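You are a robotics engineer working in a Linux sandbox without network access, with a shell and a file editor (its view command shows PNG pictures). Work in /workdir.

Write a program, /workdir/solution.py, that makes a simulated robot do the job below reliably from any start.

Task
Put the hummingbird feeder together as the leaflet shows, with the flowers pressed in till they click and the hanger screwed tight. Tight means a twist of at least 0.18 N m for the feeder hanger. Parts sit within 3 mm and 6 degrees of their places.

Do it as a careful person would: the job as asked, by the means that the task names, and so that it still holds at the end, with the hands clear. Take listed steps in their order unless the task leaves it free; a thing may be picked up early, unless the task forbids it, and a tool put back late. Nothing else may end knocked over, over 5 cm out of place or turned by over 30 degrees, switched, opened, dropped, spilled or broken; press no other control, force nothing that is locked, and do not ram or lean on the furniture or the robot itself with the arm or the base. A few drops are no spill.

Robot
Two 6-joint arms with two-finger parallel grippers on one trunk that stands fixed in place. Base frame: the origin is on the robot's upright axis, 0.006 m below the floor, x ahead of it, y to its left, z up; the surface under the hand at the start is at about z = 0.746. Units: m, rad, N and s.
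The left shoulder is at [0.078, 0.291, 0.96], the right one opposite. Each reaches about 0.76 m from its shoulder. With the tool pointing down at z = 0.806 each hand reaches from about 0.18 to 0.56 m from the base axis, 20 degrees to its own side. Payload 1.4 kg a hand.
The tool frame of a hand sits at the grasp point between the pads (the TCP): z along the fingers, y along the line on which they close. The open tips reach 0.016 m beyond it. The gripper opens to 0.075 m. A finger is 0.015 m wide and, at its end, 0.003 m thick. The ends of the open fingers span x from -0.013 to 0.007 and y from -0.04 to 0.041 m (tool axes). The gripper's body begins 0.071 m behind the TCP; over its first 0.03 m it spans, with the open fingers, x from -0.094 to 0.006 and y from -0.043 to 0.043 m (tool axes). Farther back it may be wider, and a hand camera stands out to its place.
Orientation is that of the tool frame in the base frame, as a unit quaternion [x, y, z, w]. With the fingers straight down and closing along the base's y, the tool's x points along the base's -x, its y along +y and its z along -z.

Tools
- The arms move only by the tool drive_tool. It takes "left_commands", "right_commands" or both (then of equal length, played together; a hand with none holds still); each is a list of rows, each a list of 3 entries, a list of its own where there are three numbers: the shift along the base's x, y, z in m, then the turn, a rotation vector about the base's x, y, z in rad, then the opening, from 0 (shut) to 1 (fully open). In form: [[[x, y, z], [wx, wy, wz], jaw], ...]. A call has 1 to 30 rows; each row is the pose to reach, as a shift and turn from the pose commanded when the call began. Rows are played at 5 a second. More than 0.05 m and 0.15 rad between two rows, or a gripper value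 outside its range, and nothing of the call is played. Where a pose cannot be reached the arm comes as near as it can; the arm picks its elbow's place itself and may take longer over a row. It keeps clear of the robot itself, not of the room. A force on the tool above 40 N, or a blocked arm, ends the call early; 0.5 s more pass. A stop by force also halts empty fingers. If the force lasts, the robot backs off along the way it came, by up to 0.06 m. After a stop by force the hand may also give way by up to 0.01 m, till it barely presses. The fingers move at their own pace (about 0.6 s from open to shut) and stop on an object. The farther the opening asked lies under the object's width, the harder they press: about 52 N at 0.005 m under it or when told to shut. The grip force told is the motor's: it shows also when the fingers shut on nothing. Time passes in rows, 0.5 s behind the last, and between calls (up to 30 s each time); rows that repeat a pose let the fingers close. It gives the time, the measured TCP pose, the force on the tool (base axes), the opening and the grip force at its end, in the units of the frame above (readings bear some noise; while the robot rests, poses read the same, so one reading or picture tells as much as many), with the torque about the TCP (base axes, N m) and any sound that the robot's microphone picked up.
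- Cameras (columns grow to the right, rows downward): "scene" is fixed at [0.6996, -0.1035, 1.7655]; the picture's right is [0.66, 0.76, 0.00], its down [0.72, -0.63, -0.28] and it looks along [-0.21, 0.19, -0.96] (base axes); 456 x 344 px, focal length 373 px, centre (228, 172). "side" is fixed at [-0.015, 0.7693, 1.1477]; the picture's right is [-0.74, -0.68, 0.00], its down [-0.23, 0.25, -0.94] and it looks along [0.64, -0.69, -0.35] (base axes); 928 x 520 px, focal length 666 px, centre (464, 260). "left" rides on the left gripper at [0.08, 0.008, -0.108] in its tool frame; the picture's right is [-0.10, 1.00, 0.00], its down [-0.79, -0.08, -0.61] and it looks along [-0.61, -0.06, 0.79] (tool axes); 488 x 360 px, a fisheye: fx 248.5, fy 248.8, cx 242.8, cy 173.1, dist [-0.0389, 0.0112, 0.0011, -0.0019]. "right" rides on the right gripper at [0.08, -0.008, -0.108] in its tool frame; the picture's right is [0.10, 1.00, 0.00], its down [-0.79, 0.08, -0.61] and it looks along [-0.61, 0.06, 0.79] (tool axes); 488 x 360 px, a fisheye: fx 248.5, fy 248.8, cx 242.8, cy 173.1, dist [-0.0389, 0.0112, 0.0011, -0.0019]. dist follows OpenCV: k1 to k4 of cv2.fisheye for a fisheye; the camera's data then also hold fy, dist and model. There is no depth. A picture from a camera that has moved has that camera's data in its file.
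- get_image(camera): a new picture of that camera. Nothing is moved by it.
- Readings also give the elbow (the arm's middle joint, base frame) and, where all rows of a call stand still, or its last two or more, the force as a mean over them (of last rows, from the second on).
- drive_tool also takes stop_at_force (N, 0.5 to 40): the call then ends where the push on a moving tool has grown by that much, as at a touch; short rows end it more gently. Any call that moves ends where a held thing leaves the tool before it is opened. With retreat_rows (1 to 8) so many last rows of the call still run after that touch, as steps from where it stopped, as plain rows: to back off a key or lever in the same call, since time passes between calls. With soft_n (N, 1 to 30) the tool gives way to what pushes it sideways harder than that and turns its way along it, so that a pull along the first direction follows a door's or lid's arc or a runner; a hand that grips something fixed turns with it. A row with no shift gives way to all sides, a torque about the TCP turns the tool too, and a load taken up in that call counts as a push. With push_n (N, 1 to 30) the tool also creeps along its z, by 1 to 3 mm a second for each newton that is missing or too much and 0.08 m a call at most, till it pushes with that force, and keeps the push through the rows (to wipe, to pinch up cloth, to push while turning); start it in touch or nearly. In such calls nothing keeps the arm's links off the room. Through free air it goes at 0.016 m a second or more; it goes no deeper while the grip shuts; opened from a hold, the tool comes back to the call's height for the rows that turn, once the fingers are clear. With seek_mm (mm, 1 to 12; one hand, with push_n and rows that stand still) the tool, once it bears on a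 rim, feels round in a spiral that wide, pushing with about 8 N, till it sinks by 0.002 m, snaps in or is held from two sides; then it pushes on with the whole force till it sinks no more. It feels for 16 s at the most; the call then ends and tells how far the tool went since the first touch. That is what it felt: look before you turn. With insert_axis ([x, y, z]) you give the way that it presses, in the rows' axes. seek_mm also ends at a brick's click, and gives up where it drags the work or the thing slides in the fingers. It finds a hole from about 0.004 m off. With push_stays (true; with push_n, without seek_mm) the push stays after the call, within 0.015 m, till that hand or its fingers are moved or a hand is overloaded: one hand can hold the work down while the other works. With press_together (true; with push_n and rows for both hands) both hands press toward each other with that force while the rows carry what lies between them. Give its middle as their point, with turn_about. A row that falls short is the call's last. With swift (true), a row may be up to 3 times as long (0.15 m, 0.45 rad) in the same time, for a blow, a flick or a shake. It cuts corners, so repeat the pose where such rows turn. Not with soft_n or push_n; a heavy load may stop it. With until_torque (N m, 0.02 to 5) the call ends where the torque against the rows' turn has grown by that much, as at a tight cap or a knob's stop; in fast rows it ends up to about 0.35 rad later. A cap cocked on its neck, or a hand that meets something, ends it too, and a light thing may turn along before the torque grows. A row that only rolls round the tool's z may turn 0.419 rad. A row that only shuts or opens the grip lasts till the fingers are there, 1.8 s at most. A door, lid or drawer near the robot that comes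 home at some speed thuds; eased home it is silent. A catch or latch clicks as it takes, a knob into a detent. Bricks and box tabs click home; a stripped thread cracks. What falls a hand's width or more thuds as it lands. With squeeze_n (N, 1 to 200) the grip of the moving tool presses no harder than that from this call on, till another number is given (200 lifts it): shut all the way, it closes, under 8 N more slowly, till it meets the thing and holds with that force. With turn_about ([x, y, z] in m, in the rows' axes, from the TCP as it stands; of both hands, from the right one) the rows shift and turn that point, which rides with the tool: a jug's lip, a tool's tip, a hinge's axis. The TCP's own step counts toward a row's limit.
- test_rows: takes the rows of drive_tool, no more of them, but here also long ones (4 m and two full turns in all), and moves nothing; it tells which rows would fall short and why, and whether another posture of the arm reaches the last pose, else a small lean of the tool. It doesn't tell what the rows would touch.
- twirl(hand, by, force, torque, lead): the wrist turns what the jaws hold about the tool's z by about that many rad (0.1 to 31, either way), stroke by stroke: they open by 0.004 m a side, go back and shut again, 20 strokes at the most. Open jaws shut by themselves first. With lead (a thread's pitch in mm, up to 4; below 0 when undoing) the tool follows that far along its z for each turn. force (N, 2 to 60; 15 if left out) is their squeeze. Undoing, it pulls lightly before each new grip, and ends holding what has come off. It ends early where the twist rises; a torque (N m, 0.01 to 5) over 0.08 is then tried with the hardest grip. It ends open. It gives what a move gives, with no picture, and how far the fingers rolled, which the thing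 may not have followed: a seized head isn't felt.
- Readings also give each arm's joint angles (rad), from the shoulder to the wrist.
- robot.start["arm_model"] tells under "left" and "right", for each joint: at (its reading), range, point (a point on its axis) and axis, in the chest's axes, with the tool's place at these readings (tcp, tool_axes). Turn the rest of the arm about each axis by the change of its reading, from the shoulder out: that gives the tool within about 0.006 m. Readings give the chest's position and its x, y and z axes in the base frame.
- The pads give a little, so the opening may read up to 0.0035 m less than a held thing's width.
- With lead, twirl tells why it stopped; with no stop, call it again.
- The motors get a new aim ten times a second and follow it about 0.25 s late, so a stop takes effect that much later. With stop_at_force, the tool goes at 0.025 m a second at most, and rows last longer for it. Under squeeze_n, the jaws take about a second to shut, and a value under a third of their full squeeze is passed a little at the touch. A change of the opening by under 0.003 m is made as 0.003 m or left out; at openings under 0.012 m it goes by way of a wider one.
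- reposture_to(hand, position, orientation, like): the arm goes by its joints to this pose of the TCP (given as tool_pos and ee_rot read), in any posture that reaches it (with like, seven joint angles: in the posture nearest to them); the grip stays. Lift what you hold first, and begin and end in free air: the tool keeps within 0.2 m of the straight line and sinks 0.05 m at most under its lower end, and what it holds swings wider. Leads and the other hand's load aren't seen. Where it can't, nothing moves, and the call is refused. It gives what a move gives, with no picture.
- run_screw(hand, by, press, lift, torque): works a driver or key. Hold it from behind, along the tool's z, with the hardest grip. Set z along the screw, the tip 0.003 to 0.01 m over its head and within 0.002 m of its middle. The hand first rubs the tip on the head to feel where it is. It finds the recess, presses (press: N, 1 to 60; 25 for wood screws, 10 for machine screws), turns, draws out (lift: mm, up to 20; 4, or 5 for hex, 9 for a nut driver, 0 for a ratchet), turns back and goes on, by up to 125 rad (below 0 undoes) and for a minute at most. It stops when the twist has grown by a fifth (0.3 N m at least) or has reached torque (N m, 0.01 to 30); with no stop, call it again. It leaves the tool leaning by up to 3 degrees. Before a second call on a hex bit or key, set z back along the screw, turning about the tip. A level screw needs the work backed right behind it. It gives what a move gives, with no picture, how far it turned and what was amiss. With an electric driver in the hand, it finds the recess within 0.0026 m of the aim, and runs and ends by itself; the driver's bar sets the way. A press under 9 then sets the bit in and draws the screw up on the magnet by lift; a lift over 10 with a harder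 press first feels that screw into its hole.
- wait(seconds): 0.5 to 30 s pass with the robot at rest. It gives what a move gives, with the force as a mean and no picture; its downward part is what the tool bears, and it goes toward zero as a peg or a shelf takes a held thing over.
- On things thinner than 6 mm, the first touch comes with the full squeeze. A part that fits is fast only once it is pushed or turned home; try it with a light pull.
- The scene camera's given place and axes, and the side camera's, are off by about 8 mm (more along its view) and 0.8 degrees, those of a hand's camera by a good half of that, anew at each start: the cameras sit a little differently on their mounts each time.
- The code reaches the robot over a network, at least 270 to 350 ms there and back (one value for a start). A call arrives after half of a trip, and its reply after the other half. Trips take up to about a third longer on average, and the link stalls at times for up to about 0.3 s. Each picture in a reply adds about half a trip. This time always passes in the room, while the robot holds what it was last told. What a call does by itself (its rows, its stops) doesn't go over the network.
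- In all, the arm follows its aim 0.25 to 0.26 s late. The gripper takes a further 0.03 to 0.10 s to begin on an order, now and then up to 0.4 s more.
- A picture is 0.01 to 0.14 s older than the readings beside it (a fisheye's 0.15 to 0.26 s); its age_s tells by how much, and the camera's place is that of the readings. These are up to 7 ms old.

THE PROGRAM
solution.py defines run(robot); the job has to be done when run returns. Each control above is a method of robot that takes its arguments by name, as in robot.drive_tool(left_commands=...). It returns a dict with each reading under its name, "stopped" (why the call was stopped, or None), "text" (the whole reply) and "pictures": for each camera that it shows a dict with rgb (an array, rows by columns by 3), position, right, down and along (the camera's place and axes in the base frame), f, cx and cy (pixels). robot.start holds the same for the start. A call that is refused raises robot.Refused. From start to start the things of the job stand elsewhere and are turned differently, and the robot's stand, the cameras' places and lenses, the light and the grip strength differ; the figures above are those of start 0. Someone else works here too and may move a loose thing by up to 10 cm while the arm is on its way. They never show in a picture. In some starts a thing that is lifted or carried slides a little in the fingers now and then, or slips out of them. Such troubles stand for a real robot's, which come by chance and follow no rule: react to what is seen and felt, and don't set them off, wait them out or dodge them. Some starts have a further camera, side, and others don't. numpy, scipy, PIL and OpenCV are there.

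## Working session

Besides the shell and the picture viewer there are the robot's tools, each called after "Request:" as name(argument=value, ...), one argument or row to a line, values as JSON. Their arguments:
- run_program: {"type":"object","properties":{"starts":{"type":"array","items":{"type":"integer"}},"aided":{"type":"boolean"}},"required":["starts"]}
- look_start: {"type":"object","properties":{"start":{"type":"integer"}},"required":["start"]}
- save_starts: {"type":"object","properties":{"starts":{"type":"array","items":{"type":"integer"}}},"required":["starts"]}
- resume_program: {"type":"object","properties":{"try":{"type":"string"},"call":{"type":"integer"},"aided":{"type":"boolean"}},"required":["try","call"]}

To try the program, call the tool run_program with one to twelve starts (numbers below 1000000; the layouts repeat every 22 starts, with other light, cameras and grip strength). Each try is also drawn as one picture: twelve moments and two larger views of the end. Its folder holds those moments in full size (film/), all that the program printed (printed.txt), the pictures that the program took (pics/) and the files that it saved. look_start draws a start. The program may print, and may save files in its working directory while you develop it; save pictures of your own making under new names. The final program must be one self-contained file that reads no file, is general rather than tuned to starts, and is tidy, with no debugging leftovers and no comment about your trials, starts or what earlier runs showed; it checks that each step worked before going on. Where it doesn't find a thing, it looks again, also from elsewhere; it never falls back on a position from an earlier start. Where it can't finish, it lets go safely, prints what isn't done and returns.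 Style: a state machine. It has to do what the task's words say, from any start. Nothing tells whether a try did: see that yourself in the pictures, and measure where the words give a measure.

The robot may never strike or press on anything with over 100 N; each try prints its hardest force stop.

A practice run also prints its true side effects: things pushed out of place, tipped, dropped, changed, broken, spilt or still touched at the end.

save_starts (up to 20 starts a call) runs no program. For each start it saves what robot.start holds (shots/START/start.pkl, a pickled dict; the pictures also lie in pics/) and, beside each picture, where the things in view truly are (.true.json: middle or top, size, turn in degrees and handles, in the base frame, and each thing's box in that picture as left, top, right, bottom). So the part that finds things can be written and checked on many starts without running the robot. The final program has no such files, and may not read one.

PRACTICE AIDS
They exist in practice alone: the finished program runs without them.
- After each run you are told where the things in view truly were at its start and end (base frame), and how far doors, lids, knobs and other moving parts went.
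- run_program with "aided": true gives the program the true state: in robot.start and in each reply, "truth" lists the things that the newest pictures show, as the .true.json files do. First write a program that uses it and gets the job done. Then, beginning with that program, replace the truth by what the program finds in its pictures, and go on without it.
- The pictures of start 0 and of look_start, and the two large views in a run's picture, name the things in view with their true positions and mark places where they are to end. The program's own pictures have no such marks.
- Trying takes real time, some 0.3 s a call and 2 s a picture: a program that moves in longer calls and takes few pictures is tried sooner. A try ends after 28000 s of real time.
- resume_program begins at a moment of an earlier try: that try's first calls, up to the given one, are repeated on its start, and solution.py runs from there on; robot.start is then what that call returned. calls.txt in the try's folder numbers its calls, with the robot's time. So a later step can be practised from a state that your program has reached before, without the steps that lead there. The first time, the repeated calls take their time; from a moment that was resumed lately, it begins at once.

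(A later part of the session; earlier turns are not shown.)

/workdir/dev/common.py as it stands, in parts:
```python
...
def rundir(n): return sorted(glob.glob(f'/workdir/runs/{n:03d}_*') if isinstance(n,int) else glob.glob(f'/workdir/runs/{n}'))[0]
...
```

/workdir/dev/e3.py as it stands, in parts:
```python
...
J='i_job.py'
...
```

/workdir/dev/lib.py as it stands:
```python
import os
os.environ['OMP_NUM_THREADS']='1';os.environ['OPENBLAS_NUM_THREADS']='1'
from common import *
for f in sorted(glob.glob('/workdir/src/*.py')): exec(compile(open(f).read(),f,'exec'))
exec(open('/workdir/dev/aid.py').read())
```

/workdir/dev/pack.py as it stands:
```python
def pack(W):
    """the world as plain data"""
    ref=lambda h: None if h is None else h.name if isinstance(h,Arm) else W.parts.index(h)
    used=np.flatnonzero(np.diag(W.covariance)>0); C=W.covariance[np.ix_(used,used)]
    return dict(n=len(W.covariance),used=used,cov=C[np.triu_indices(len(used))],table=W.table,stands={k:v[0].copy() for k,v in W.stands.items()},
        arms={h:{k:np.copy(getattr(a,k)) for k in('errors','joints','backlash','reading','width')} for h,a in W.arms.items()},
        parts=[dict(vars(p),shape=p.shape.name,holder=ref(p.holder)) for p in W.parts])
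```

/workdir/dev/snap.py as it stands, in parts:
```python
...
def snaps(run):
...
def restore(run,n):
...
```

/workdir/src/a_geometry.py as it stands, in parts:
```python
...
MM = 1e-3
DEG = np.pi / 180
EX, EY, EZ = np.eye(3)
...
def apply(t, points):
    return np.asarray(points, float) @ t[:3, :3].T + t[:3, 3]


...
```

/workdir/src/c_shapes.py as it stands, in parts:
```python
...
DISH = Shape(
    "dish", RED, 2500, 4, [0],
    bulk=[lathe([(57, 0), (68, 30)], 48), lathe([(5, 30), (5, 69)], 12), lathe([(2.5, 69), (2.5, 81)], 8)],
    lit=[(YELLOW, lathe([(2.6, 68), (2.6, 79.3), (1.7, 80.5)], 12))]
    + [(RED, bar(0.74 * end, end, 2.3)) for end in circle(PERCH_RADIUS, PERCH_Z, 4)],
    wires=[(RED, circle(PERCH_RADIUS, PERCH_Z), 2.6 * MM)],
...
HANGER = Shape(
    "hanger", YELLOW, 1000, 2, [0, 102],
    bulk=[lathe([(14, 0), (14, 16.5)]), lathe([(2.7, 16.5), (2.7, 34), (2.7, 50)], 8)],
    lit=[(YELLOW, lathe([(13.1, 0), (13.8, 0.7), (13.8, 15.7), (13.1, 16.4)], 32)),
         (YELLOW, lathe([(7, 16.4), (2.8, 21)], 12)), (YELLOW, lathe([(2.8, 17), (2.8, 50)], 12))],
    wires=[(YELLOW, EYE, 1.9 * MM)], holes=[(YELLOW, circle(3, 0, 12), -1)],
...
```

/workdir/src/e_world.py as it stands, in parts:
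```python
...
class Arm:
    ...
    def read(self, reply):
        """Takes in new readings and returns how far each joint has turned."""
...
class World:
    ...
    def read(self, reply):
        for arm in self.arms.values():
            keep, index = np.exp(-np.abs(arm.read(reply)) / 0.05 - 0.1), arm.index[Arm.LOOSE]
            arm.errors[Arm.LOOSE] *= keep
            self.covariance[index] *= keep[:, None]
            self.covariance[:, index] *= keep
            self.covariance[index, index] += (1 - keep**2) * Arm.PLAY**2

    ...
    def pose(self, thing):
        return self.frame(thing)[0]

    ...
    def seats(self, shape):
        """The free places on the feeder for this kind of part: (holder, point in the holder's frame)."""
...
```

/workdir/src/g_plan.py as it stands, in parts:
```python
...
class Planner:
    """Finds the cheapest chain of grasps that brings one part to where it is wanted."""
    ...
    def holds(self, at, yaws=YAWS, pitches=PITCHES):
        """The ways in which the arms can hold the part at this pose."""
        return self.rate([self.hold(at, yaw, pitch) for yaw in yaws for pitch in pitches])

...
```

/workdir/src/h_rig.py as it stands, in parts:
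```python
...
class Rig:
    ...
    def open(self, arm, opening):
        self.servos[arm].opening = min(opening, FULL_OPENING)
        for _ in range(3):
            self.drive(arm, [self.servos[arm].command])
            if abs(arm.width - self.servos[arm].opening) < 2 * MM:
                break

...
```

```bash
cd /workdir; cat src/f_scout.py; cat dev/t15.py; cat dev/ed.py dev/snap.py dev/trace.py dev/o.sh
```

```text
# ---------------------------------------------------------------------------
# Finding things that are not where they are expected
# ---------------------------------------------------------------------------
Patch = namedtuple("Patch", "place radius level")      # level: height of the surface that it lies on
LEANS = {COVER: (10, 22, 36, 50), GUARD: range(15, 180, 21), HANGER: range(10, 150, 16), FLOWER: range(20, 170, 24)}


class Scout:
    """Compares a picture with the world: drops what has gone and adds what is new."""

    def __init__(self, world, picture):
        self.world, self.picture = world, picture
        self.fits = world.see(picture)

    def support(self, part):
        fit = self.fits.get(part)
        return fit.support if fit and fit.good else 0.0

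    def hides(self, part):
        """Whether too little of the part's place shows to tell if it is there."""
        return not self.support(part) and (part not in self.fits or self.fits[part].share < 0.6)

    def silhouette(self, part, colour):
        """The pixels that the part has in this colour."""
        picture, shape, at = self.picture, part.shape, self.world.pose(part)
        image = np.zeros(picture.size[::-1], np.uint8)
        for _, corners in (piece for piece in shape.lit + shape.shaded if piece[0] == colour):
            px = picture.pixels(apply(at, corners))
            if picture.shows(px).any():
                cv2.fillConvexPoly(image, cv2.convexHull(np.rint(px).astype(np.int32)), 1)
        for _, corners, radius in (wire for wire in shape.wires if wire[0] == colour):
            points = apply(at, along(corners, radius)[0])
            px = np.rint(picture.pixels(points)).astype(int)
            widths = 2 * radius / norm(points - picture.pose[:3, 3], axis=1) * picture.focal[0]
            for i in np.flatnonzero(picture.shows(px)):
                cv2.line(image, px[i - 1].tolist(), px[i].tolist(), 1, int(min(widths[i], 50)) + 1)
        return image

    def gone(self, part):
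        """Whether the part's place is in plain view and lacks its colour."""
        shape, picture = part.shape, self.picture
        if shape in FIXTURES or self.support(part) or not (part.holder is None or self.support(part.holder)):
            return False
        trace = Trace(picture, shape, self.world.pose(part), self.world.screen(picture, [part]))
        inside = self.silhouette(part, shape.colour)
        return trace.share > 0.9 and (picture.mask[shape.colour] & (grown(inside, 2) > 0)).sum() < 0.15 * inside.sum()

    def level_under(self, px):
        """The height of the cover's or the rack's top, if it lies behind this pixel, or else the table's."""
        for part in self.world.all(COVER) + self.world.all(RACK):
            at, top = self.world.pose(part), part.shape.hulls[0]
            height = top.corners[:, 2].max()
            point = apply(inv(at), self.picture.on_level(px, at[2, 3] + height + 10 * MM))
            if not isinstance(part.holder, Arm) and top.distance(np.r_[point[:2], height - MM]) < 0:
                return at[2, 3] + height
        return self.world.table

    def patches(self, shape, doubted=()):
        """Patches of about the shape's colour and size that no known part explains, largest first."""
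        world, picture = self.world, self.picture
        known = sum((self.silhouette(part, shape.colour) for part in world.parts if part not in doubted),
                    np.zeros(picture.size[::-1], np.uint8))
        mask = picture.mask[shape.colour] & (grown(known, 3 if picture.name in HANDS else 2) == 0)
        labels = cv2.connectedComponents(grown(mask.astype(np.uint8), 2 if shape is DISH else 1))[1][mask]
        all_px, hidden, found = np.argwhere(mask)[:, ::-1], world.screen(picture, doubted), []
        for label in np.flatnonzero(np.bincount(labels) >= 8):
            px = all_px[labels == label]
            level = self.level_under(px.mean(0)) if shape.extent < 0.05 else world.table
            points = picture.on_level(px, level + shape.anchor[2])
            area = ((points - picture.pose[:3, 3])**2).sum() / picture.focal[0]**2
            centre, radius = cv2.minEnclosingCircle(points[:, :2].astype(np.float32))
            place = np.r_[centre, points[0, 2]]
            near = world.on_bench(place, 0) if world.all(RACK) else world.reach(place) < 0.85 + 0.35 * (shape is LEAFLET)
            if (near and 0.2 < area / shape.area < 8 and radius < 2 * shape.extent + 0.04
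                    and hidden(points[::len(px) // 8]).mean() < 0.6):
                found.append((area, Patch(place, radius, level)))
        return [patch for _, patch in sorted(found, key=lambda entry: -entry[0])]

    def guesses(self, shape, patch):
        """Poses in which the shape may lie on the patch, for each of its resting tilts."""
        for tilt in shape.rests:
            if shape is LEAFLET:
                headings = np.arctan2(patch.place[1], patch.place[0]) + np.arange(-160, -19, 7) * DEG
                yield [shape.resting(patch.place - rot(EZ * heading) @ shape.anchor, patch.level, 0, heading)
                       for heading in headings]
            elif np.sin(tilt) > 0.1:
                headings = np.arange(0, 360, 15 if shape is HANGER else 30) * DEG
                yield [at for heading in headings for at in
                       spins(shape, shape.resting(patch.place, patch.level, tilt, heading), 2 if shape is FLOWER else 1)]
            else:
                yield spins(shape, shape.resting(patch.place, patch.level, tilt), 24 if shape is RACK else 4)

    def leanings(self, shape, patch, doubted):
        """Poses in which the shape would lean on other things, on the line of sight to the patch."""
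        relief, sight = Relief(self.world, 0, *doubted), self.picture.pose[:3, 3] - patch.place
        places = patch.place + np.arange(-0.03, 0.07, 0.002)[:, None] * sight / sight[2]
        if relief.room(places[places[:, 2] < patch.place[2] + 0.03, :2]).min() > shape.extent:
            return
        for tilt in np.multiply(LEANS[shape], DEG):
            count = int((22 if shape is HANGER else 14) * np.sin(tilt)) + 4
            for heading in np.arange(count) * 2 * np.pi / count:
                axes = rot(EZ * heading) @ rot(EX * tilt)
                poses = np.array([pose(place - axes @ shape.middle, axes) for place in places])
                yield from spins(shape, poses[(relief.clearance(poses, shape.points[::3]) > -2 * MM).argmax()], 2)

    def identify(self, shape, patch, doubted):
        """The best fit of the shape to the patch."""
        world, picture = self.world, self.picture
        rows = world.relative(picture, None, patch.place)[1]
        rows[2, world.table_index] += 1
        doubt = 5 + 0.4 * min(abs(patch.radius - shape.extent), patch.radius) / MM
        spread = rows @ world.covariance @ rows.T + spread_of([doubt, doubt, 1], [0.5, 0.5, 3 + 0.2 / shape.extent])
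        hidden = world.screen(picture, doubted)

        def best(poses, count, extra=0.0):
            spin = [0, 0, 10 * (shape is FLOWER)]
            return Fit.best([Fit(picture, shape, at, spread + extra + spread_of([0] * 3, spin, at[:3, :3]), hidden)
                             for at in poses], count)

        fit = max((best(poses, 3) for poses in self.guesses(shape, patch)), key=lambda fit: fit.merit)
        if shape in world.fallen and picture.name in HANDS and fit.merit < 0.8:
            poses = list(self.leanings(shape, patch, doubted))
            if poses:
                wide = spread_of([3, 3, 5], [7, 7, 7])
                leaning = best(spins(shape, best(poses, 8, wide).pose, 8), 4, wide)
                fit = leaning if leaning.support > 0.62 and leaning.merit > fit.merit + 0.06 else fit
        return self.right_way_up(fit) if shape is GUARD else fit

    def right_way_up(self, fit):
        """The ant guard's fit with its hollow face towards the camera, unless that face is not seen."""
        turned_over = turned(fit.pose, fit.pose[:3, 0] * np.pi, apply(fit.pose, GUARD.middle))
        sight = self.picture.pose[:3, 3] - fit.pose[:3, 3]
        flat, hollow = (Fit(self.picture, GUARD, at, fit.spread, fit.hidden).finish()
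                        for at in sorted((fit.pose, turned_over), key=lambda at: at[:3, 2] @ sight))
        return hollow if hollow.support > 0.7 * flat.support else flat

    def adopt(self, fit, doubted):
        """Takes a fit into the world, unless a known part explains that place as well."""
        world, shape = self.world, fit.shape
        middle = apply(fit.pose, shape.middle)
        rivals = [part for part in doubted if (part.shape is shape and COUNTS[shape] == 1)
                  or (part.shape.colour == shape.colour and norm(world.middle(part) - middle) < 18 * MM)]
        if any(self.support(rival) and self.fits[rival].merit > fit.merit - 0.07 for rival in rivals):
            return
        part = next((rival for rival in rivals if rival.shape is shape), None) or world.add(shape)
        for rival in set(rivals) - {part}:
            world.remove(rival)
        turn = np.arctan2(*(fit.pose[:3, 1::-1].T @ world.pose(part)[:3, 0])) if shape is DISH else 0
        world.forget_spins(part)
        world.put_down(part, fit.pose @ pose(axes=rot(EZ * (turn - wrap(turn, np.pi / 2)))), 20)
        self.fits[part] = world.match(self.picture, part)
        if self.fits[part].good:
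            world.accept(part, self.fits[part])

    def discover(self, shapes):
        """Looks for these shapes of one colour and size, till no patch yields another."""
        world = self.world
        tried = []
        for _ in range(12):
            doubted = [part for part in world.parts if part.shape in shapes and part.holder is None
                       and (part in self.fits or shapes != [HANGER, FLOWER]) and self.support(part) < 0.68]
            doubted += [part for part in world.parts if any(part.rides_on(other) for other in doubted)]
            wanted = [shape for shape in shapes
                      if (FLOWER in world.unfinished() if shape is FLOWER else set(world.all(shape)) <= set(doubted))]
            patches = [patch for patch in (self.patches(wanted[-1], doubted) if wanted else [])
                       if all(norm(patch.place - place) > 4 * MM for place in tried) and self.resolves(wanted[-1], patch)]
            if not patches:
                return
            tried.append(patches[0].place)
            fit = max((self.identify(shape, patches[0], doubted) for shape in wanted), key=lambda fit: fit.support)
            if fit.good and fit.support > 0.56 and fit.trace.share > 0.55:
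                self.adopt(fit, doubted)

    def resolves(self, shape, patch):
        """Whether the shape would be large enough in the picture to be told by its outline."""
        return shape.radius / norm(patch.place - self.picture.pose[:3, 3]) * self.picture.focal[0] > (
            9 if self.picture.name in HANDS else 15)

    def try_seats(self, shape):
        """Looks for this kind of part in its free places on the feeder."""
        world = self.world
        for seat in world.seats(shape):
            px = self.picture.pixels(apply(world.pose(seat[0]), seat[1] + shape.anchor))
            flowery = shape is FLOWER and self.picture.shows(px) and sample(self.picture.mask[YELLOW], px) > 0.5
            if (flowery or shape in world.missing()) and self.picture.name in HANDS:
                part = world.add(shape)
                world.put_in(part, seat, 2)
                fit = self.fits[part] = world.match(self.picture, part)
                if fit.good and fit.support > 0.6 and fit.share > 0.5 and world.size(self.picture, part) > 9:
                    world.accept(part, fit)
                else:
                    world.remove(part)

    def update(self):
        world = self.world
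        for part in [part for part in world.parts if part.shape is not DISH and self.gone(part)]:
            world.remove(part)
        for guard in (part for part in world.all(GUARD) if part.holder is None and self.support(part)):
            at = self.right_way_up(self.fits[guard]).pose
            if at[:3, 2] @ world.pose(guard)[:3, 2] < 0 and BRIGHT in self.fits[guard].trace.colours:
                world.put_down(guard, at, 2)
        for shape in SEATS:
            self.try_seats(shape)
        for shapes in ([LEAFLET], [RACK], [COVER], [DISH], [GUARD], [HANGER, FLOWER]):
            if not (shapes[0] in FIXTURES and world.all(shapes[0])):
                self.discover(shapes)
        return self

    def clues(self):
        """Places where the picture shows the colour of something missing."""
        colours = {shape.colour for shape in self.world.missing()}
        return [patch.place for shape in (COVER, GUARD, FLOWER) if shape.colour in colours
                for patch in self.patches(shape)]


from snap import *
exec(open('trace.py').read().split('def tr')[0])
for run,b in (('022_start18',337),('022_start18',358),('022_start14',295)):
    J,P=restore(run,b); W=J.world; W.see(P); J.part=W.one(HANGER); Pl=J.planner(); at=pose(apply(W.pose(J.dish),EZ*.07)); print(mm(at[:3,3]),len(Pl.next),Relief(W,.0015,J.dish).room(at[None,:2,3]))
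    for arm in J.arms:
        o=[]
        for y in (90,45,0,-45,-90):
            h=Pl.hold(at,arm.kinematics.bearing(at[:3,3])+y*DEG,0.); pts=gripper_at(.037).points; c=np.array([Pl.tight.clearance(h.tool[None],p[None])[0] for p in pts])
            o.append(f"{y}: room {arm.posture(h.tool)[1]:.2f}/{arm.posture(moved(h.tool,EZ*.05))[1]:.2f} {arm.keeps_apart(h.tool)} c{c.min()*1e3:.1f} {mm(pts[c.argmin()],0)}")
        print(arm.name,*o,sep=' | ')
def sub(f,a,b):
    f='/workdir/src/'+f; s=open(f).read(); assert s.count(a)==1,(f,a,s.count(a)); open(f,'w').write(s.replace(a,b))
def between(f,a,b,new):
    f='/workdir/src/'+f; s=open(f).read(); assert s.count(a)==1,(f,a,s.count(a)); i=s.index(a); j=s.index(b,i) if b else len(s); open(f,'w').write(s[:i]+new+s[j:])
"""restore(run,n) -> (Job, Picture) in the current src, as the run's program had it when picture n came"""
from lib import *
import sys,functools
@functools.lru_cache(1)
def snaps(run):
    f=rundir(run)+'/snaps.pkl'
    if not os.path.exists(f):
        import replay,io,contextlib
        ns=replay.program(rundir(run)+'/solution.py'); exec(open('/workdir/dev/pack.py').read(),ns); S={}; pic=ns['Rig'].picture
        def g(s,c): r=pic(s,c); S[ns['RP'].i]=ns['pack'](s.world); return r
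        ns['Rig'].picture=g
        with contextlib.redirect_stdout(io.StringIO()): replay.play(run,ns)
        pickle.dump(S,open(f,'wb'))
    return pickle.load(open(f,'rb')),getlog(run)
def restore(run,n):
    S,L=snaps(run); s=S[n]; J=Job(type('R',(),dict(start=L[0][2]))); W=J.world; k=len(s['used'])
    C=np.zeros((k,k)); C[np.triu_indices(k)]=s['cov']; C=C+np.triu(C,1).T; W.covariance=np.zeros((s['n'],)*2); W.covariance[np.ix_(s['used'],s['used'])]=C
    W.table=s['table']
    for k,v in s['stands'].items(): W.stands[k][0][:]=v
    for h,a in s['arms'].items():
        for k,v in a.items(): setattr(W.arms[h],k,v.copy() if v.ndim else float(v))
        J.servos[W.arms[h]].restart()
    W.parts=[Part(None,None,None) for _ in s['parts']]
    for p,d in zip(W.parts,s['parts']):
        vars(p).update(d); p.shape={q.name:q for q in COUNTS}[d['shape']]; h=d['holder']; p.holder=None if h is None else W.arms[h] if isinstance(h,str) else W.parts[h]
    c=L[n][1]['camera']; P=Picture(c,L[n][2]['pictures'][c]); W.aim(P); J.truth=[t for t in L[n][2].get('truth',[]) if t['name'] in KIND]
    return J,P
def overlay(fit,size=300,wide=.62):
    P=fit.picture; t=Trace(P,fit.shape,fit.pose,fit.hidden); off,st=P.edges(t.px,t.normals,t.colours,2); ok=(np.abs(off)<.8)&(st>2.5)
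    c=(t.px.max(0)+t.px.min(0))/2; q=np.ptp(t.px,axis=0).max()*wide+4; k=size/2/q
    im=cv2.warpAffine(np.clip(P.rgb*1.3,0,255).astype(np.uint8),np.array([[k,0,size/2-k*c[0]],[0,k,size/2-k*c[1]]]),(size,size),flags=cv2.INTER_CUBIC)
    for u,o in zip(t.px,ok): cv2.circle(im,tuple(int(v) for v in ((u-c)*k+size/2)*16),20,(0,255,255) if o else (255,0,255),-1,cv2.LINE_AA,4)
    return im
if __name__=='__main__':
    ims=[];lab=[]
    for a in sys.argv[2:]:
        n,k=a.split(':'); J,P=restore(sys.argv[1],int(n))
        for p,f in J.world.see(P).items():
            if p.shape.name[0] in k and f.share>.15: ims.append(overlay(f)); lab.append(f'{n} {f.support:.2f}')
    sheet(ims,min(4,len(ims)),labels=lab)
def mm(v,d=1): return '['+' '.join(f'{x:.{d}f}' for x in np.atleast_1d(v)*1e3)+']'
def hs(h): return h and f'{h.arm.name[0]} {mm(h.point,0)} y{h.yaw/DEG:.0f} p{h.pitch/DEG:.0f} t{h.tilt/DEG:.0f} r{h.roll/DEG:.0f} g{h.gap/MM:.0f} c{h.cost:.1f}'
def tr(W,part):
    if part is None or part not in W.parts: return '-'
    s=f'{mm(W.middle(part),0)} t{tilt_of(W.pose(part))/DEG:.0f}'
    c=[t for t in REC.truth if KIND[t['name']] is part.shape]
    if c:
        t=min(c,key=lambda t:norm(t['centre']-W.middle(part))); s+=f" e{mm(W.middle(part)-t['centre'],0)} T{t['tilt']}"
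    return s
def fs(F,me=None): return ' '.join(f"{p.shape.name[0].upper() if p is me else p.shape.name[0]}{f.support*100:.0f}"+('' if f.good else '!') for p,f in F.items() if f.share>0.3 or f.good)
SNAPS={}
def wrap_state(name):
    f=getattr(Job,name)
    def g(s):
        global JOB; JOB=s
        say('==',name.upper(),s.part.shape.name if s.part else '',f'cpu {time.process_time():.0f} t {REC.last["t"]:.0f}')
        try: r=f(s)
        except Setback as e: say('!! SETBACK',name,str(e)[:70]); raise
        except Exception: say('!! CRASH',traceback.format_exc()); raise
        finally:
            if name=='approach': say('pick' if s.proper else 'pinch',s.part.shape.name,hs(s.pick))
        if name=='carry': say('goal',hs(s.goal),r.name)
        if name=='search' and r is State.CHOOSE: say('known','; '.join(p.shape.name[0]+tr(s.world,p) for p in s.world.parts if not p.done and p.shape in SEATS))
        return r
    setattr(Job,name,g)
for st in State:
    if st is not State.DONE: wrap_state(st.value)
def hook(cls,name,after):
    f=getattr(cls,name)
    def g(s,*a,**k):
        r=f(s,*a,**k); after(s,r,*a,**k); return r
    setattr(cls,name,g)
hook(Rig,'picture',lambda s,r,c:SNAPS.__setitem__(len(REC.log)-1,pack(s.world)))
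hook(Rig,'look',lambda s,r,*a:say('look',fs(r,s.part),'|',tr(s.world,s.part)))
hook(Rig,'scout',lambda s,r,c:say('scout',c,fs({p:f for p,f in r.fits.items() if p in s.world.parts},s.part),'| miss',''.join(p.name[0] for p in s.world.missing()),tr(s.world,s.part)))
hook(Rig,'shut',lambda s,r,a:say('shut',mm(a.width),REC.last[a.name+'_grasp_force']))
hook(Rig,'follow',lambda s,r,a,path,push=0,free=True:(not free or norm(a.force)>5) and say('BUMP' if free else f'push {push:.0f}','dev',mm(step_to(a.kinematics.chain(s.servos[a].aim)[0],a.reading)[:3]),'F',mm(a.force/1e3,0),'M',a.moment[2],*s.sounds))
hook(World,'remove',lambda s,r,p:p.holder is None and say('removed',p.shape.name,mm(p.local[:3,3],0)))
hook(Scout,'adopt',lambda s,r,f,d:say('adopt?',f.shape.name,f'{f.support:.2f}',mm(apply(f.pose,f.shape.middle),0),round(tilt_of(f.pose)/DEG)))
main_run=run; run=recorded(run)
#!/bin/sh
# o.sh RUN from to : compact log
awk -v a=${2:-0} -v b=${3:-99999} '$1>=a && $1<=b' /workdir/runs/$1/o.txt | sed -E 's/ (l|r):[0-9.\/]+//g; s/ +/ /g; s/ cpu [0-9]+//; s/0\.([0-9]+)\//.\1\//g; s/\| [acdfhlr]+ /| /; s/\[ /[/g; s/\. / /g; s/\.\]/]/g' | cut -c1-190
```

```bash
cd /workdir; cat src/e_world.py
```

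```text
# ---------------------------------------------------------------------------
# What is known about the arms, the cameras and the parts (one Kalman filter)
# ---------------------------------------------------------------------------
PLATFORM = Hull(box((-75, 172), (-442, 442), (795, 863)))       # the arms stand on it


def lever(offset):
    """Carries a step (shift, turn) from one point to another that lies at the offset."""
    out = np.eye(6)
    out[:3, 3:] = -skew(offset)
    return out


def spread_of(shift, turn, axes=np.eye(3)):
    """Covariance of a step from deviations in mm and degrees along the given axes."""
    both = np.kron(np.eye(2), axes) * np.r_[np.multiply(shift, MM), np.multiply(turn, DEG)]
    return both @ both.T


def slack_of(shape, sight):
    """How far a fit may be off; most along the line of sight, where only the shape's size tells."""
    depth = 0.6 * norm(sight) / shape.extent * min(1, 0.03 / shape.extent)
    return spread_of(shape.slack + EZ * depth, [shape.slack * MM / shape.extent / DEG] * 3, rot(turn_onto(EZ, sight)))


def hidden_by(solids, eye, points):
    """Which points lie behind any of the solids, given as (change into their frame, hulls, margin)."""
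    hidden = np.zeros(len(points), bool)
    for into, hulls, margin in solids:
        a, b = apply(into, eye), apply(into, points)
        for hull in hulls:
            hidden |= hull.hides(a, b, margin)
    return hidden


def spins(shape, at, count):
    """Poses turned evenly about the shape's axis, till its look repeats."""
    if not shape.fold:
        return [at]
    return [at @ pose(axes=rot(EZ * wrap(2 * np.pi * i / count) / shape.fold)) for i in range(count)]


class Arm:
    """One arm's readings, and the model of how its true pose differs from them."""

    # Joint offsets, base shift and lean, sag, play in the joints, camera mount, and
    # steps of the tool that grow as the elbow straightens beyond each of the knees.
    MEAN = np.r_[0, 8, 8, 0, 0, 0,   0, 0, -2, 0, -21,   0.5, 0, 8,   [0] * 30] * 1e-3
    PLAY = np.array([1.2, 0.6, 0.7, 1.5, 2.0, 2.5]) * 1e-3
    KNEES = np.array([0.95, 0.77, 0.62])
    DEVIATION = np.r_[12, 15, 15, 50, 50, 50,   10, 4, 4, 4, 12,   0.5, 1, 5,   PLAY * 1e3,
                      5, 4, 5, 6, 6, 6,   np.kron([0.2, 1, 0.7], [12, 45, 15, 70, 25, 100])] * 1e-3
    OFFSET, BASE, SAG, LOOSE, MOUNT, STRETCH = (
        slice(a, b) for a, b in ((0, 6), (6, 11), (11, 14), (14, 20), (20, 26), (26, 44)))

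    def __init__(self, name, start, index):
        self.name, self.index = name, index
        self.kinematics = Kinematics(start, name)
        self.side = np.sign(self.kinematics.base[1])
        self.errors = self.MEAN.copy()
        self.joints, self.backlash = np.array(start[name + "_joint angles"])[Kinematics.USED], 0.0
        self.read(start)
        self.given_mount = inv(self.reading) @ Picture(name, start["pictures"][name]).given

    def read(self, reply):
        """Takes in new readings and returns how far each joint has turned."""
        name = self.name
        self.reading = pose(reply[name + "_tool_pos"], Rotation.from_quat(reply[name + "_ee_rot"]).as_matrix())
        self.width = reply[name + "_grip_width"]
        self.force = np.array(reply.get(name + "_mean force", reply[name + "_wrist_force"]))
        self.moment = np.array(reply[name + "_moment"])
        turn = np.array(reply[name + "_joint angles"])[Kinematics.USED] - self.joints
        self.joints = self.joints + turn
        self.backlash = np.clip(self.backlash - turn[0], -0.002, 0.002)
        return turn

    @property
    def mount(self):
        return moved(self.given_mount, self.errors[self.MOUNT])

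    @property
    def stand(self):
        """The error in the place of the arm's base."""
        base = self.errors[self.BASE]
        return moved(turned(np.eye(4), np.r_[base[3:], 0], self.kinematics.base), base[:3])

    def model(self, reading, joints):
        """The true tool pose for these readings, and its change with each error term."""
        tool, points, axes = self.kinematics.chain(joints)
        weights = [(1, 15, points[1:3].mean(0)), (2, 10, points[2:4].mean(0)), (3, 4.5, points[4]),
                   (4, 4, apply(tool, [-0.044, 0, -0.16])), (5, 7, apply(tool, [-0.04, 0, -0.09]))]
        load = sum(-w * cross(axes, at - points)[:, 2] * (np.arange(6) <= j) for j, w, at in weights)
        sag = load[:, None] * np.array([[0, 1, 0, 0, 0, 0], [0, 0, 1, 0, 0, 0], [0, 0, 0, 1, 1, 1]]).T
        hang = np.tanh(load / 0.05) * [0, 0, 0, 0.0022, 0.0017, 0.003] + self.backlash * np.eye(6)[0]
        e = self.errors
        true_joints = joints + e[self.OFFSET] + sag @ e[self.SAG] + e[self.LOOSE] + hang
        true = self.stand @ self.kinematics.chain(true_joints)[0] @ inv(tool) @ reading
        by_joint = self.kinematics.jacobian(true_joints)
        by_base = lever(true[:3, 3] - self.kinematics.base)[:, :5]
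        by_stretch = np.kron(np.maximum(self.KNEES - joints[2], 0), np.kron(np.eye(2), rot(axes[0] * joints[0])))
        return (moved(true, by_stretch @ e[self.STRETCH]),
                np.hstack([by_joint, by_base, by_joint @ sag, by_joint, np.zeros((6, 6)), by_stretch]))

    @property
    def tool(self):
        return self.model(self.reading, self.joints)[0]

    def reading_for(self, tool):
        """The reading at which the tool truly has this pose."""
        reading = tool @ inv(self.tool) @ self.reading
        for _ in range(3):
            reading = tool @ inv(self.model(reading, self.kinematics.solve(reading)[0])[0]) @ reading
        return reading

    def joints_for(self, tool):
        return self.kinematics.solve(self.reading_for(tool))[0]

    def posture(self, tools):
        """Rough joint readings for true tool poses, and the least room to any limit."""
        return self.kinematics.solve(inv(self.stand) @ tools, self.errors[self.OFFSET])

    def keeps_apart(self, tool):
        """Whether the arm would stay clear of the trunk and of the other, parked arm."""
        wrist, parked = apply(tool, self.kinematics.wrist), self.kinematics.base * [1, -1, 1] + EX * 0.17
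        return self.kinematics.bearing(wrist) * self.side > -68 * DEG and norm((wrist - parked)[:2]) > 0.19

    @lru_cache(maxsize=8)
    def links(self, joints):
        """Solids round the upper arm, the forearm, the wrist link and its motor."""
        tool, p, axes = self.kinematics.chain(joints + self.errors[self.OFFSET])
        p, wrist = apply(self.stand, p), apply(self.stand @ tool, self.kinematics.wrist)
        motor = wrist + 1.9 * (p[4] - wrist)
        return [Hull(bar(*link)) for link in ((p[1], p[2], 48), (p[2], p[3], 45), (p[3], wrist, 42), (wrist, motor, 34))]


class Part:
    """A thing; its pose is relative to its holder: the table (None), an arm or another part."""

    def __init__(self, shape, at, index):
        self.shape, self.local, self.index = shape, at, index
        self.holder = None
        self.spin_known = False
        self.done = False            # it is home on the feeder
        self.clicked = False
        self.presses = 0
        self.failures = []           # the tool poses with which the work on it has gone wrong

    def rides_on(self, holder):
        return self.holder is holder or (isinstance(self.holder, Part) and self.holder.rides_on(holder))


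class World:
    """Estimates the arms' and cameras' errors, the table's height and the parts' poses."""

    def __init__(self, start):
        self.covariance = np.zeros((0, 0))
        self.arms = {hand: Arm(hand, start, self.grow(Arm.DEVIATION)) for hand in HANDS}
        self.stands = {name: (np.zeros(6), self.grow([0.012] * 3 + [0.012] * 3))
                       for name in start["pictures"] if name not in HANDS}
        self.table, self.table_index = 0.74, self.grow([0.012])
        self.parts = []
        self.slots = [self.grow([0] * 6) for _ in range(18)]
        self.fallen = set()          # kinds of part that may have come to lie in any way

    def grow(self, deviations):
        count = len(self.covariance)
        self.covariance = np.pad(self.covariance, (0, len(deviations)))
        self.covariance[count:, count:] = np.diag(np.square(deviations))
        return np.arange(count, len(self.covariance))

    def blank(self, rows=6):
        return np.zeros((rows, len(self.covariance)))

    def read(self, reply):
        for arm in self.arms.values():
            keep, index = np.exp(-np.abs(arm.read(reply)) / 0.05 - 0.1), arm.index[Arm.LOOSE]
            arm.errors[Arm.LOOSE] *= keep
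            self.covariance[index] *= keep[:, None]
            self.covariance[:, index] *= keep
            self.covariance[index, index] += (1 - keep**2) * Arm.PLAY**2

    def frame(self, thing):
        """The pose of an arm's tool or of a part, and its change with the filter's state."""
        change = self.blank()
        if thing is None:
            return np.eye(4), change
        if isinstance(thing, Arm):
            at, change[:, thing.index] = thing.model(thing.reading, thing.joints)
            return at, change
        return self.carried(thing.holder, thing.local, thing.index)

    def carried(self, holder, local, index):
        base, change = self.frame(holder)
        change = lever(base[:3, :3] @ local[:3, 3]) @ change
        change[:, index] += np.kron(np.eye(2), base[:3, :3])
        return base @ local, change

    def pose(self, thing):
        return self.frame(thing)[0]

    def middle(self, part):
        return apply(self.pose(part), part.shape.middle)

    def aim(self, picture):
        """Gives the picture its camera's true pose; returns that pose's change with the state."""
        if picture.name in self.arms:
            arm = self.arms[picture.name]
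            picture.pose, change = self.carried(arm, arm.mount, arm.index[Arm.MOUNT])
        else:
            error, index = self.stands[picture.name]
            picture.pose, change = moved(picture.given, error), self.blank()
            change[:, index] = np.eye(6)
        return change

    def learn(self, rows, information, pull):
        """Kalman update from evidence, in information form, about rows @ state."""
        shared = self.covariance @ rows.T
        gain = shared @ np.linalg.inv(np.eye(len(rows)) + information @ rows @ shared)
        step = gain @ pull
        self.covariance -= gain @ information @ shared.T
        self.covariance = (self.covariance + self.covariance.T) / 2
        self.table += step[self.table_index[0]]
        for arm in self.arms.values():
            arm.errors += step[arm.index]
        for error, index in self.stands.values():
            error += step[index]
        for part in self.parts:
            part.local = moved(part.local, step[part.index])

    def assume(self, rows, misses, deviations):
        weights = 1 / np.square(deviations)
        self.learn(np.atleast_2d(rows), np.diag(weights), weights * misses)

    def reset(self, part, holder, local, spread):
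        """Forgets all about a part's pose and starts again from this one."""
        part.holder, part.local = holder, local
        self.covariance[part.index] = 0
        self.covariance[:, part.index] = 0
        self.covariance[np.ix_(part.index, part.index)] = spread

    def loosen(self, part, spread):
        """Allows for an unknown step (base axes, about its middle) of the part on its holder."""
        into = (np.kron(np.eye(2), self.pose(part.holder)[:3, :3].T)
                @ lever(self.pose(part)[:3, 3] - self.middle(part)))
        self.covariance[np.ix_(part.index, part.index)] += into @ spread @ into.T

    def all(self, shape):
        return [part for part in self.parts if part.shape is shape]

    def one(self, shape):
        return next(iter(self.all(shape)), None)

    def missing(self):
        return [shape for shape in COUNTS if len(self.all(shape)) < COUNTS[shape]]

    def unfinished(self):
        """The shapes that are not all home yet, in the leaflet's order."""
        return [shape for shape in SEATS if sum(part.done for part in self.all(shape)) < COUNTS[shape]]

    def forget_spins(self, holder):
        """Allows for a part, and all that rides on it, having turned by any angle."""
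        for part in self.parts:
            part.spin_known &= not (part is holder or part.rides_on(holder))

    def add(self, shape):
        free = [slot for slot in self.slots if all(slot is not part.index for part in self.parts)]
        self.parts.append(Part(shape, np.eye(4), free[0] if free else self.grow([0] * 6)))
        return self.parts[-1]

    def remove(self, lost):
        self.parts = [part for part in self.parts if part is not lost and not part.rides_on(lost)]

    def reach(self, places):
        """How far places are from the nearer arm."""
        return np.min([arm.kinematics.distance(places) for arm in self.arms.values()], 0)

    def seats(self, shape):
        """The free places on the feeder for this kind of part: (holder, point in the holder's frame)."""
        dish, cover = self.one(DISH), self.one(COVER)
        if shape is FLOWER:
            seats = [(cover, port + EZ * SEATS[shape]) for port in PORTS] if cover and cover.done else []
        else:
            seats = [(dish, EZ * SEATS[shape])] if dish else []
        return [(holder, point) for holder, point in seats
                if not any(part.holder is holder and norm(part.local[:3, 3] - point) < 0.02 for part in self.all(shape))]

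    def put_in(self, part, seat, doubt):
        """Starts again from a seat on the feeder, with a height that is known to so many mm."""
        self.reset(part, seat[0], pose(seat[1]), spread_of([0.5, 0.5, doubt], [doubt, doubt, 10]))
        part.spin_known = False

    def bench(self):
        """The bench's frame: at the rack, with x along it and y away from the robot."""
        at = self.pose(self.one(RACK))
        away = np.arctan2(at[1, 3], at[0, 3])
        heading = away + wrap(np.arctan2(at[1, 1], at[0, 1]) - away, np.pi)
        return pose(at[:3, 3], rot(EZ * (heading - np.pi / 2)))

    def on_bench(self, places, inset):
        bench = self.bench()
        local = (places[..., :2] - bench[:2, 3]) @ bench[:2, :2]
        return ((local > BENCH_TOP[0] + inset) & (local < BENCH_TOP[1] - inset)).all(-1)

    def table_places(self):
        """A grid of places within reach and well inside the bench's edges."""
        places = np.mgrid[-0.2:0.8:0.01, -1:1:0.01].reshape(2, -1).T
        return places[self.on_bench(places, 0.1) & (self.reach(places) < 0.65)]

    def walls(self):
        """A point on each wall and the way into it; without the rack, the robot keeps to its own width."""
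        if self.all(RACK):
            return [(apply(self.bench(), EX * WALL), self.bench()[:3, 0])]
        return [(side * EY * PLATFORM.corners[:, 1].max(), side * EY) for side in (1, -1)]

    def put_down(self, part, at, doubt):
        """Starts again from a pose that is known to so many mm."""
        self.reset(part, None, at, spread_of([doubt] * 3, [10] * 3))
        part.spin_known = part.shape in (RACK, LEAFLET) or (part.shape is HANGER and tilt_of(at) > 1)
        if self.rests(part):
            self.settle(part)
        else:
            self.assume(self.frame(part)[1][2], 0.0, [6 * MM])

    def rests(self, part):
        """Whether the part lies on the table alone, and leans on nothing else."""
        at, shape = self.pose(part), part.shape
        doubt = np.sqrt(self.covariance[self.table_index[0], self.table_index[0]])
        return (apply(at, shape.points)[:, 2].min() < self.table + 5 * MM + 2 * doubt
                and abs(shape.rest_near(at) - tilt_of(at)) < (4 if shape is COVER else 6) * DEG)

    def settle(self, part):
        """Uses that the part rests on the table."""
        for _ in range(2):
            at, change = self.frame(part)
            tilt = part.shape.rest_near(at)
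            up = EZ * np.cos(tilt) + unit(at[2, :3] * [part.shape is not HANGER, 1, 0]) * np.sin(tilt)
            rows, misses = change[3:5], turn_onto(at[:3, :3] @ up, EZ)[:2]
            if np.sin(tilt) > 0.1 and part.shape is not HANGER:      # free to roll
                hinge = unit(cross(EZ, at[:3, 2]))[None, :2]
                rows, misses = hinge @ rows, hinge @ misses
            self.assume(rows, misses, np.full(len(rows), 0.015 if np.sin(tilt) > 0.1 else 0.001))
            at, change = self.frame(part)
            change[2, self.table_index] -= 1
            self.assume(change[2], self.table - (part.shape.points @ up).min() - at[2, 3], [0.3 * MM])

    def attach(self, part, holder):
        """From now on the part moves with this holder."""
        at, change = self.frame(part)
        base, base_change = self.frame(holder)
        transfer = np.eye(len(self.covariance))
        transfer[part.index] = (np.kron(np.eye(2), base[:3, :3].T)
                                @ (change - lever(at[:3, 3] - base[:3, 3]) @ base_change))
        self.covariance = transfer @ self.covariance @ transfer.T
        part.holder, part.local = holder, inv(base) @ at

    def solids(self, without):
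        return [(inv(self.pose(part)), part.shape.screens, 0.5 * MM) for part in self.parts if part not in without]

    def screen(self, picture, subjects):
        """A test of which points the robot and the other things hide from the camera."""
        solids = self.solids(subjects) + [(np.eye(4), [PLATFORM], 0)]
        for arm in self.arms.values():
            own, into = arm.name == picture.name, inv(arm.tool)
            if arm not in subjects:
                held = any(part.holder is arm for part in self.parts if part in subjects)
                gripper = gripper_at(arm.width + (6 * MM if held else 0))
                solids.append((into, gripper.hulls[:-2] if own else gripper.hulls, (1 if own else 2) * MM))
            if not own:
                solids.append((np.eye(4), arm.links(tuple(arm.joints.round(2))), 0))
        return partial(hidden_by, solids, picture.pose[:3, 3])

    def relative(self, picture, thing, middle):
        """A thing's pose, and how its place before the camera changes with the state."""
        camera = self.aim(picture)
        at, change = self.frame(thing)
        middle = apply(at, middle)
        return at, lever(middle - at[:3, 3]) @ change - lever(middle - picture.pose[:3, 3]) @ camera

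    def match(self, picture, part, extra=0.0):
        """Fits a part to the picture, without learning from it yet."""
        shape = part.shape
        at, rows = self.relative(picture, part, shape.middle)
        spread = rows @ self.covariance @ rows.T + 0.3 * slack_of(shape, (at - picture.pose)[:3, 3]) + extra
        hidden = self.screen(picture, [part])
        count = 1 if part.spin_known else {DISH: 12, COVER: 8}.get(shape, 4)
        return Fit.best([Fit(picture, shape, at, spread, hidden) for at in spins(shape, at, count)], 4)

    def accept(self, part, fit):
        part.local = inv(self.pose(part.holder)) @ fit.start
        _, rows = self.relative(fit.picture, part, part.shape.middle)
        slack = slack_of(part.shape, (fit.pose - fit.picture.pose)[:3, 3])
        trust = np.linalg.inv(np.eye(6) + fit.information @ slack)
        self.learn(rows, trust @ fit.information, trust @ fit.pull)
        self.aim(fit.picture)
        if not part.spin_known:
            part.spin_known = len(fit.trace) > 35 and fit.share > 0.5 and fit.picture.name in HANDS
            self.loosen(part, spread_of([0] * 3, [0, 0, 3 if part.spin_known else 8], self.pose(part)[:3, :3]))

    def see_fingers(self, picture):
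        """Finds the camera's place on the gripper from the outline of the fingers."""
        arm = self.arms[picture.name]
        at, rows = self.relative(picture, arm, Gripper.middle)
        fit = Fit(picture, gripper_at(arm.width), at, rows @ self.covariance @ rows.T, self.screen(picture, [arm]))
        if fit.finish().support > 0.6 and fit.surprise < 30:
            self.learn(rows, fit.information, fit.pull)

    def size(self, picture, part):
        """The part's radius in pixels."""
        return part.shape.radius / norm(self.middle(part) - picture.pose[:3, 3]) * picture.focal[0]

    def follow_flowers(self, picture, cover):
        """Turns the cover to where the picture shows the flowers that hide its ports."""
        angles, at = wrap(np.arange(180) * 2 * DEG), self.pose(cover)
        flowers = [part for part in self.parts if part.holder is cover]
        if not flowers or unit((picture.pose - at)[:3, 3])[2] < 0.4:
            return
        heads = sum(np.abs(wrap(angles - np.arctan2(*flower.local[1::-1, 3]))) < 14 * DEG for flower in flowers)
        ring = apply(at, circle(45, 19, len(angles)))
        px = picture.pixels(ring)
        seen = picture.shows(px) & ~self.screen(picture, flowers)(ring)
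        yellow = seen * (2 * sample(picture.mask[YELLOW], px) - 1)
        worth = np.array([yellow @ np.roll(heads, i) for i in range(len(angles))]) - 2 * np.abs(angles)
        misses = np.array([(yellow < 0) @ np.roll(heads, i) for i in range(len(angles))])
        near = (worth - 1e3 * (np.abs(angles) > 36 * DEG)).argmax()
        best = worth.argmax() if misses[near] > misses[worth.argmax()] + 8 else near
        if worth[best] > 7 and misses[0] > misses[best] + 3:
            cover.local = cover.local @ pose(axes=rot(EZ * angles[best]))
            self.loosen(cover, spread_of([0] * 3, [0, 0, 3]))

    def see(self, picture):
        """Learns from every part that the picture shows where it is expected; returns the fits."""
        fits = {}
        for part in sorted(self.parts, key=lambda part: -self.size(picture, part)):
            if self.size(picture, part) > 7:
                fit = self.match(picture, part)
                if part.shape is FLOWER and part.spin_known and fit.share > 0.5 and fit.support < 0.65:
                    part.spin_known = False
                    fit = self.match(picture, part)
                if fit.good:
                    self.accept(part, fit)
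                if fit.good and part.shape is COVER:
                    self.follow_flowers(picture, part)
                fits[part] = fit
        return fits
```

```bash
cd /workdir/dev; cat > t16.py <<'E'
from snap import *
exec(open('trace.py').read().split('def tr')[0])
import re
run='022_start10'
o=open(rundir(run)+'/o.txt').read().splitlines()
S,L=snaps(run)
for l in o:
    if '== CARRY' in l or '== PRESS' in l:
        n=int(l.split()[0]); n=max(k for k in S if k<=n); J,P=restore(run,n); W=J.world
        held=[p for p in W.parts if isinstance(p.holder,Arm)]
        if 'PRESS' in l: continue
        J.part=held[0]; out=[]
        if J.part.shape is DISH: continue
        for dz in (-4,-3,-2,-1,0,1,2,3,5):
            Pl=Planner(W,J.part); c=0; m=9
            for holder,point in W.seats(J.part.shape):
                at=pose(apply(W.pose(holder),point)+EZ*dz*MM); hs_=Pl.holds(at,pitches=[0.] if J.part.shape is HANGER else np.arange(0,46,5)*DEG); c+=len(hs_); m=min([m]+[h.cost for h in hs_])
            out.append(f'{dz}:{c}/{m:.1f}')
        print(n,J.part.shape.name,*out)
E
python3 t16.py; ./o.sh 022_start6 | grep -n "INSERT hanger" | head
```

```text
58 cover -4:201/0.1 -3:200/0.1 -2:200/0.1 -1:200/0.1 0:200/0.1 1:200/0.1 2:200/0.1 3:200/0.1 5:198/0.1
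74 cover -4:196/0.1 -3:196/0.1 -2:196/0.1 -1:196/0.1 0:196/0.1 1:196/0.1 2:196/0.1 3:196/0.1 5:194/0.1
109 flower -4:0/9.0 -3:0/9.0 -2:96/0.1 -1:310/0.1 0:570/0.1 1:891/0.1 2:904/0.1 3:911/0.1 5:932/0.1
111 flower -4:0/9.0 -3:0/9.0 -2:96/0.1 -1:305/0.1 0:567/0.1 1:894/0.1 2:902/0.1 3:906/0.1 5:926/0.1
145 flower -4:0/9.0 -3:0/9.0 -2:95/0.1 -1:253/0.1 0:453/0.1 1:672/0.1 2:686/0.1 3:688/0.1 5:702/0.1
183 flower -4:0/9.0 -3:0/9.0 -2:49/0.2 -1:149/0.2 0:284/0.2 1:425/0.2 2:430/0.2 3:437/0.1 5:446/0.1
201 flower -4:0/9.0 -3:0/9.0 -2:52/0.2 -1:147/0.2 0:283/0.2 1:427/0.1 2:430/0.1 3:436/0.1 5:446/0.1
244 flower -4:0/9.0 -3:0/9.0 -2:39/0.2 -1:105/0.2 0:204/0.2 1:302/0.2 2:306/0.2 3:309/0.2 5:317/0.2
265 flower -4:0/9.0 -3:0/9.0 -2:40/0.2 -1:107/0.2 0:205/0.2 1:305/0.2 2:309/0.2 3:310/0.2 5:317/0.2
302 flower -4:0/9.0 -3:0/9.0 -2:11/0.2 -1:45/0.2 0:90/0.2 1:138/0.2 2:138/0.2 3:139/0.2 5:142/0.2
322 flower -4:0/9.0 -3:0/9.0 -2:9/0.2 -1:45/0.2 0:88/0.2 1:136/0.2 2:138/0.2 3:140/0.2 5:146/0.2
343 flower -4:0/9.0 -3:0/9.0 -2:9/0.2 -1:45/0.2 0:88/0.2 1:136/0.2 2:137/0.2 3:140/0.2 5:145/0.2
377 ant guard -4:197/0.1 -3:197/0.1 -2:197/0.1 -1:197/0.1 0:197/0.1 1:197/0.1 2:195/0.1 3:195/0.1 5:194/0.1
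405 hanger -4:0/9.0 -3:0/9.0 -2:0/9.0 -1:19/0.1 0:18/0.1 1:18/0.1 2:18/0.1 3:18/0.1 5:18/0.1
423 hanger -4:0/9.0 -3:0/9.0 -2:0/9.0 -1:18/0.1 0:18/0.1 1:18/0.1 2:18/0.1 3:18/0.1 5:18/0.1
428:519 == INSERT hanger t 1033
518:607 == INSERT hanger t 1197
```

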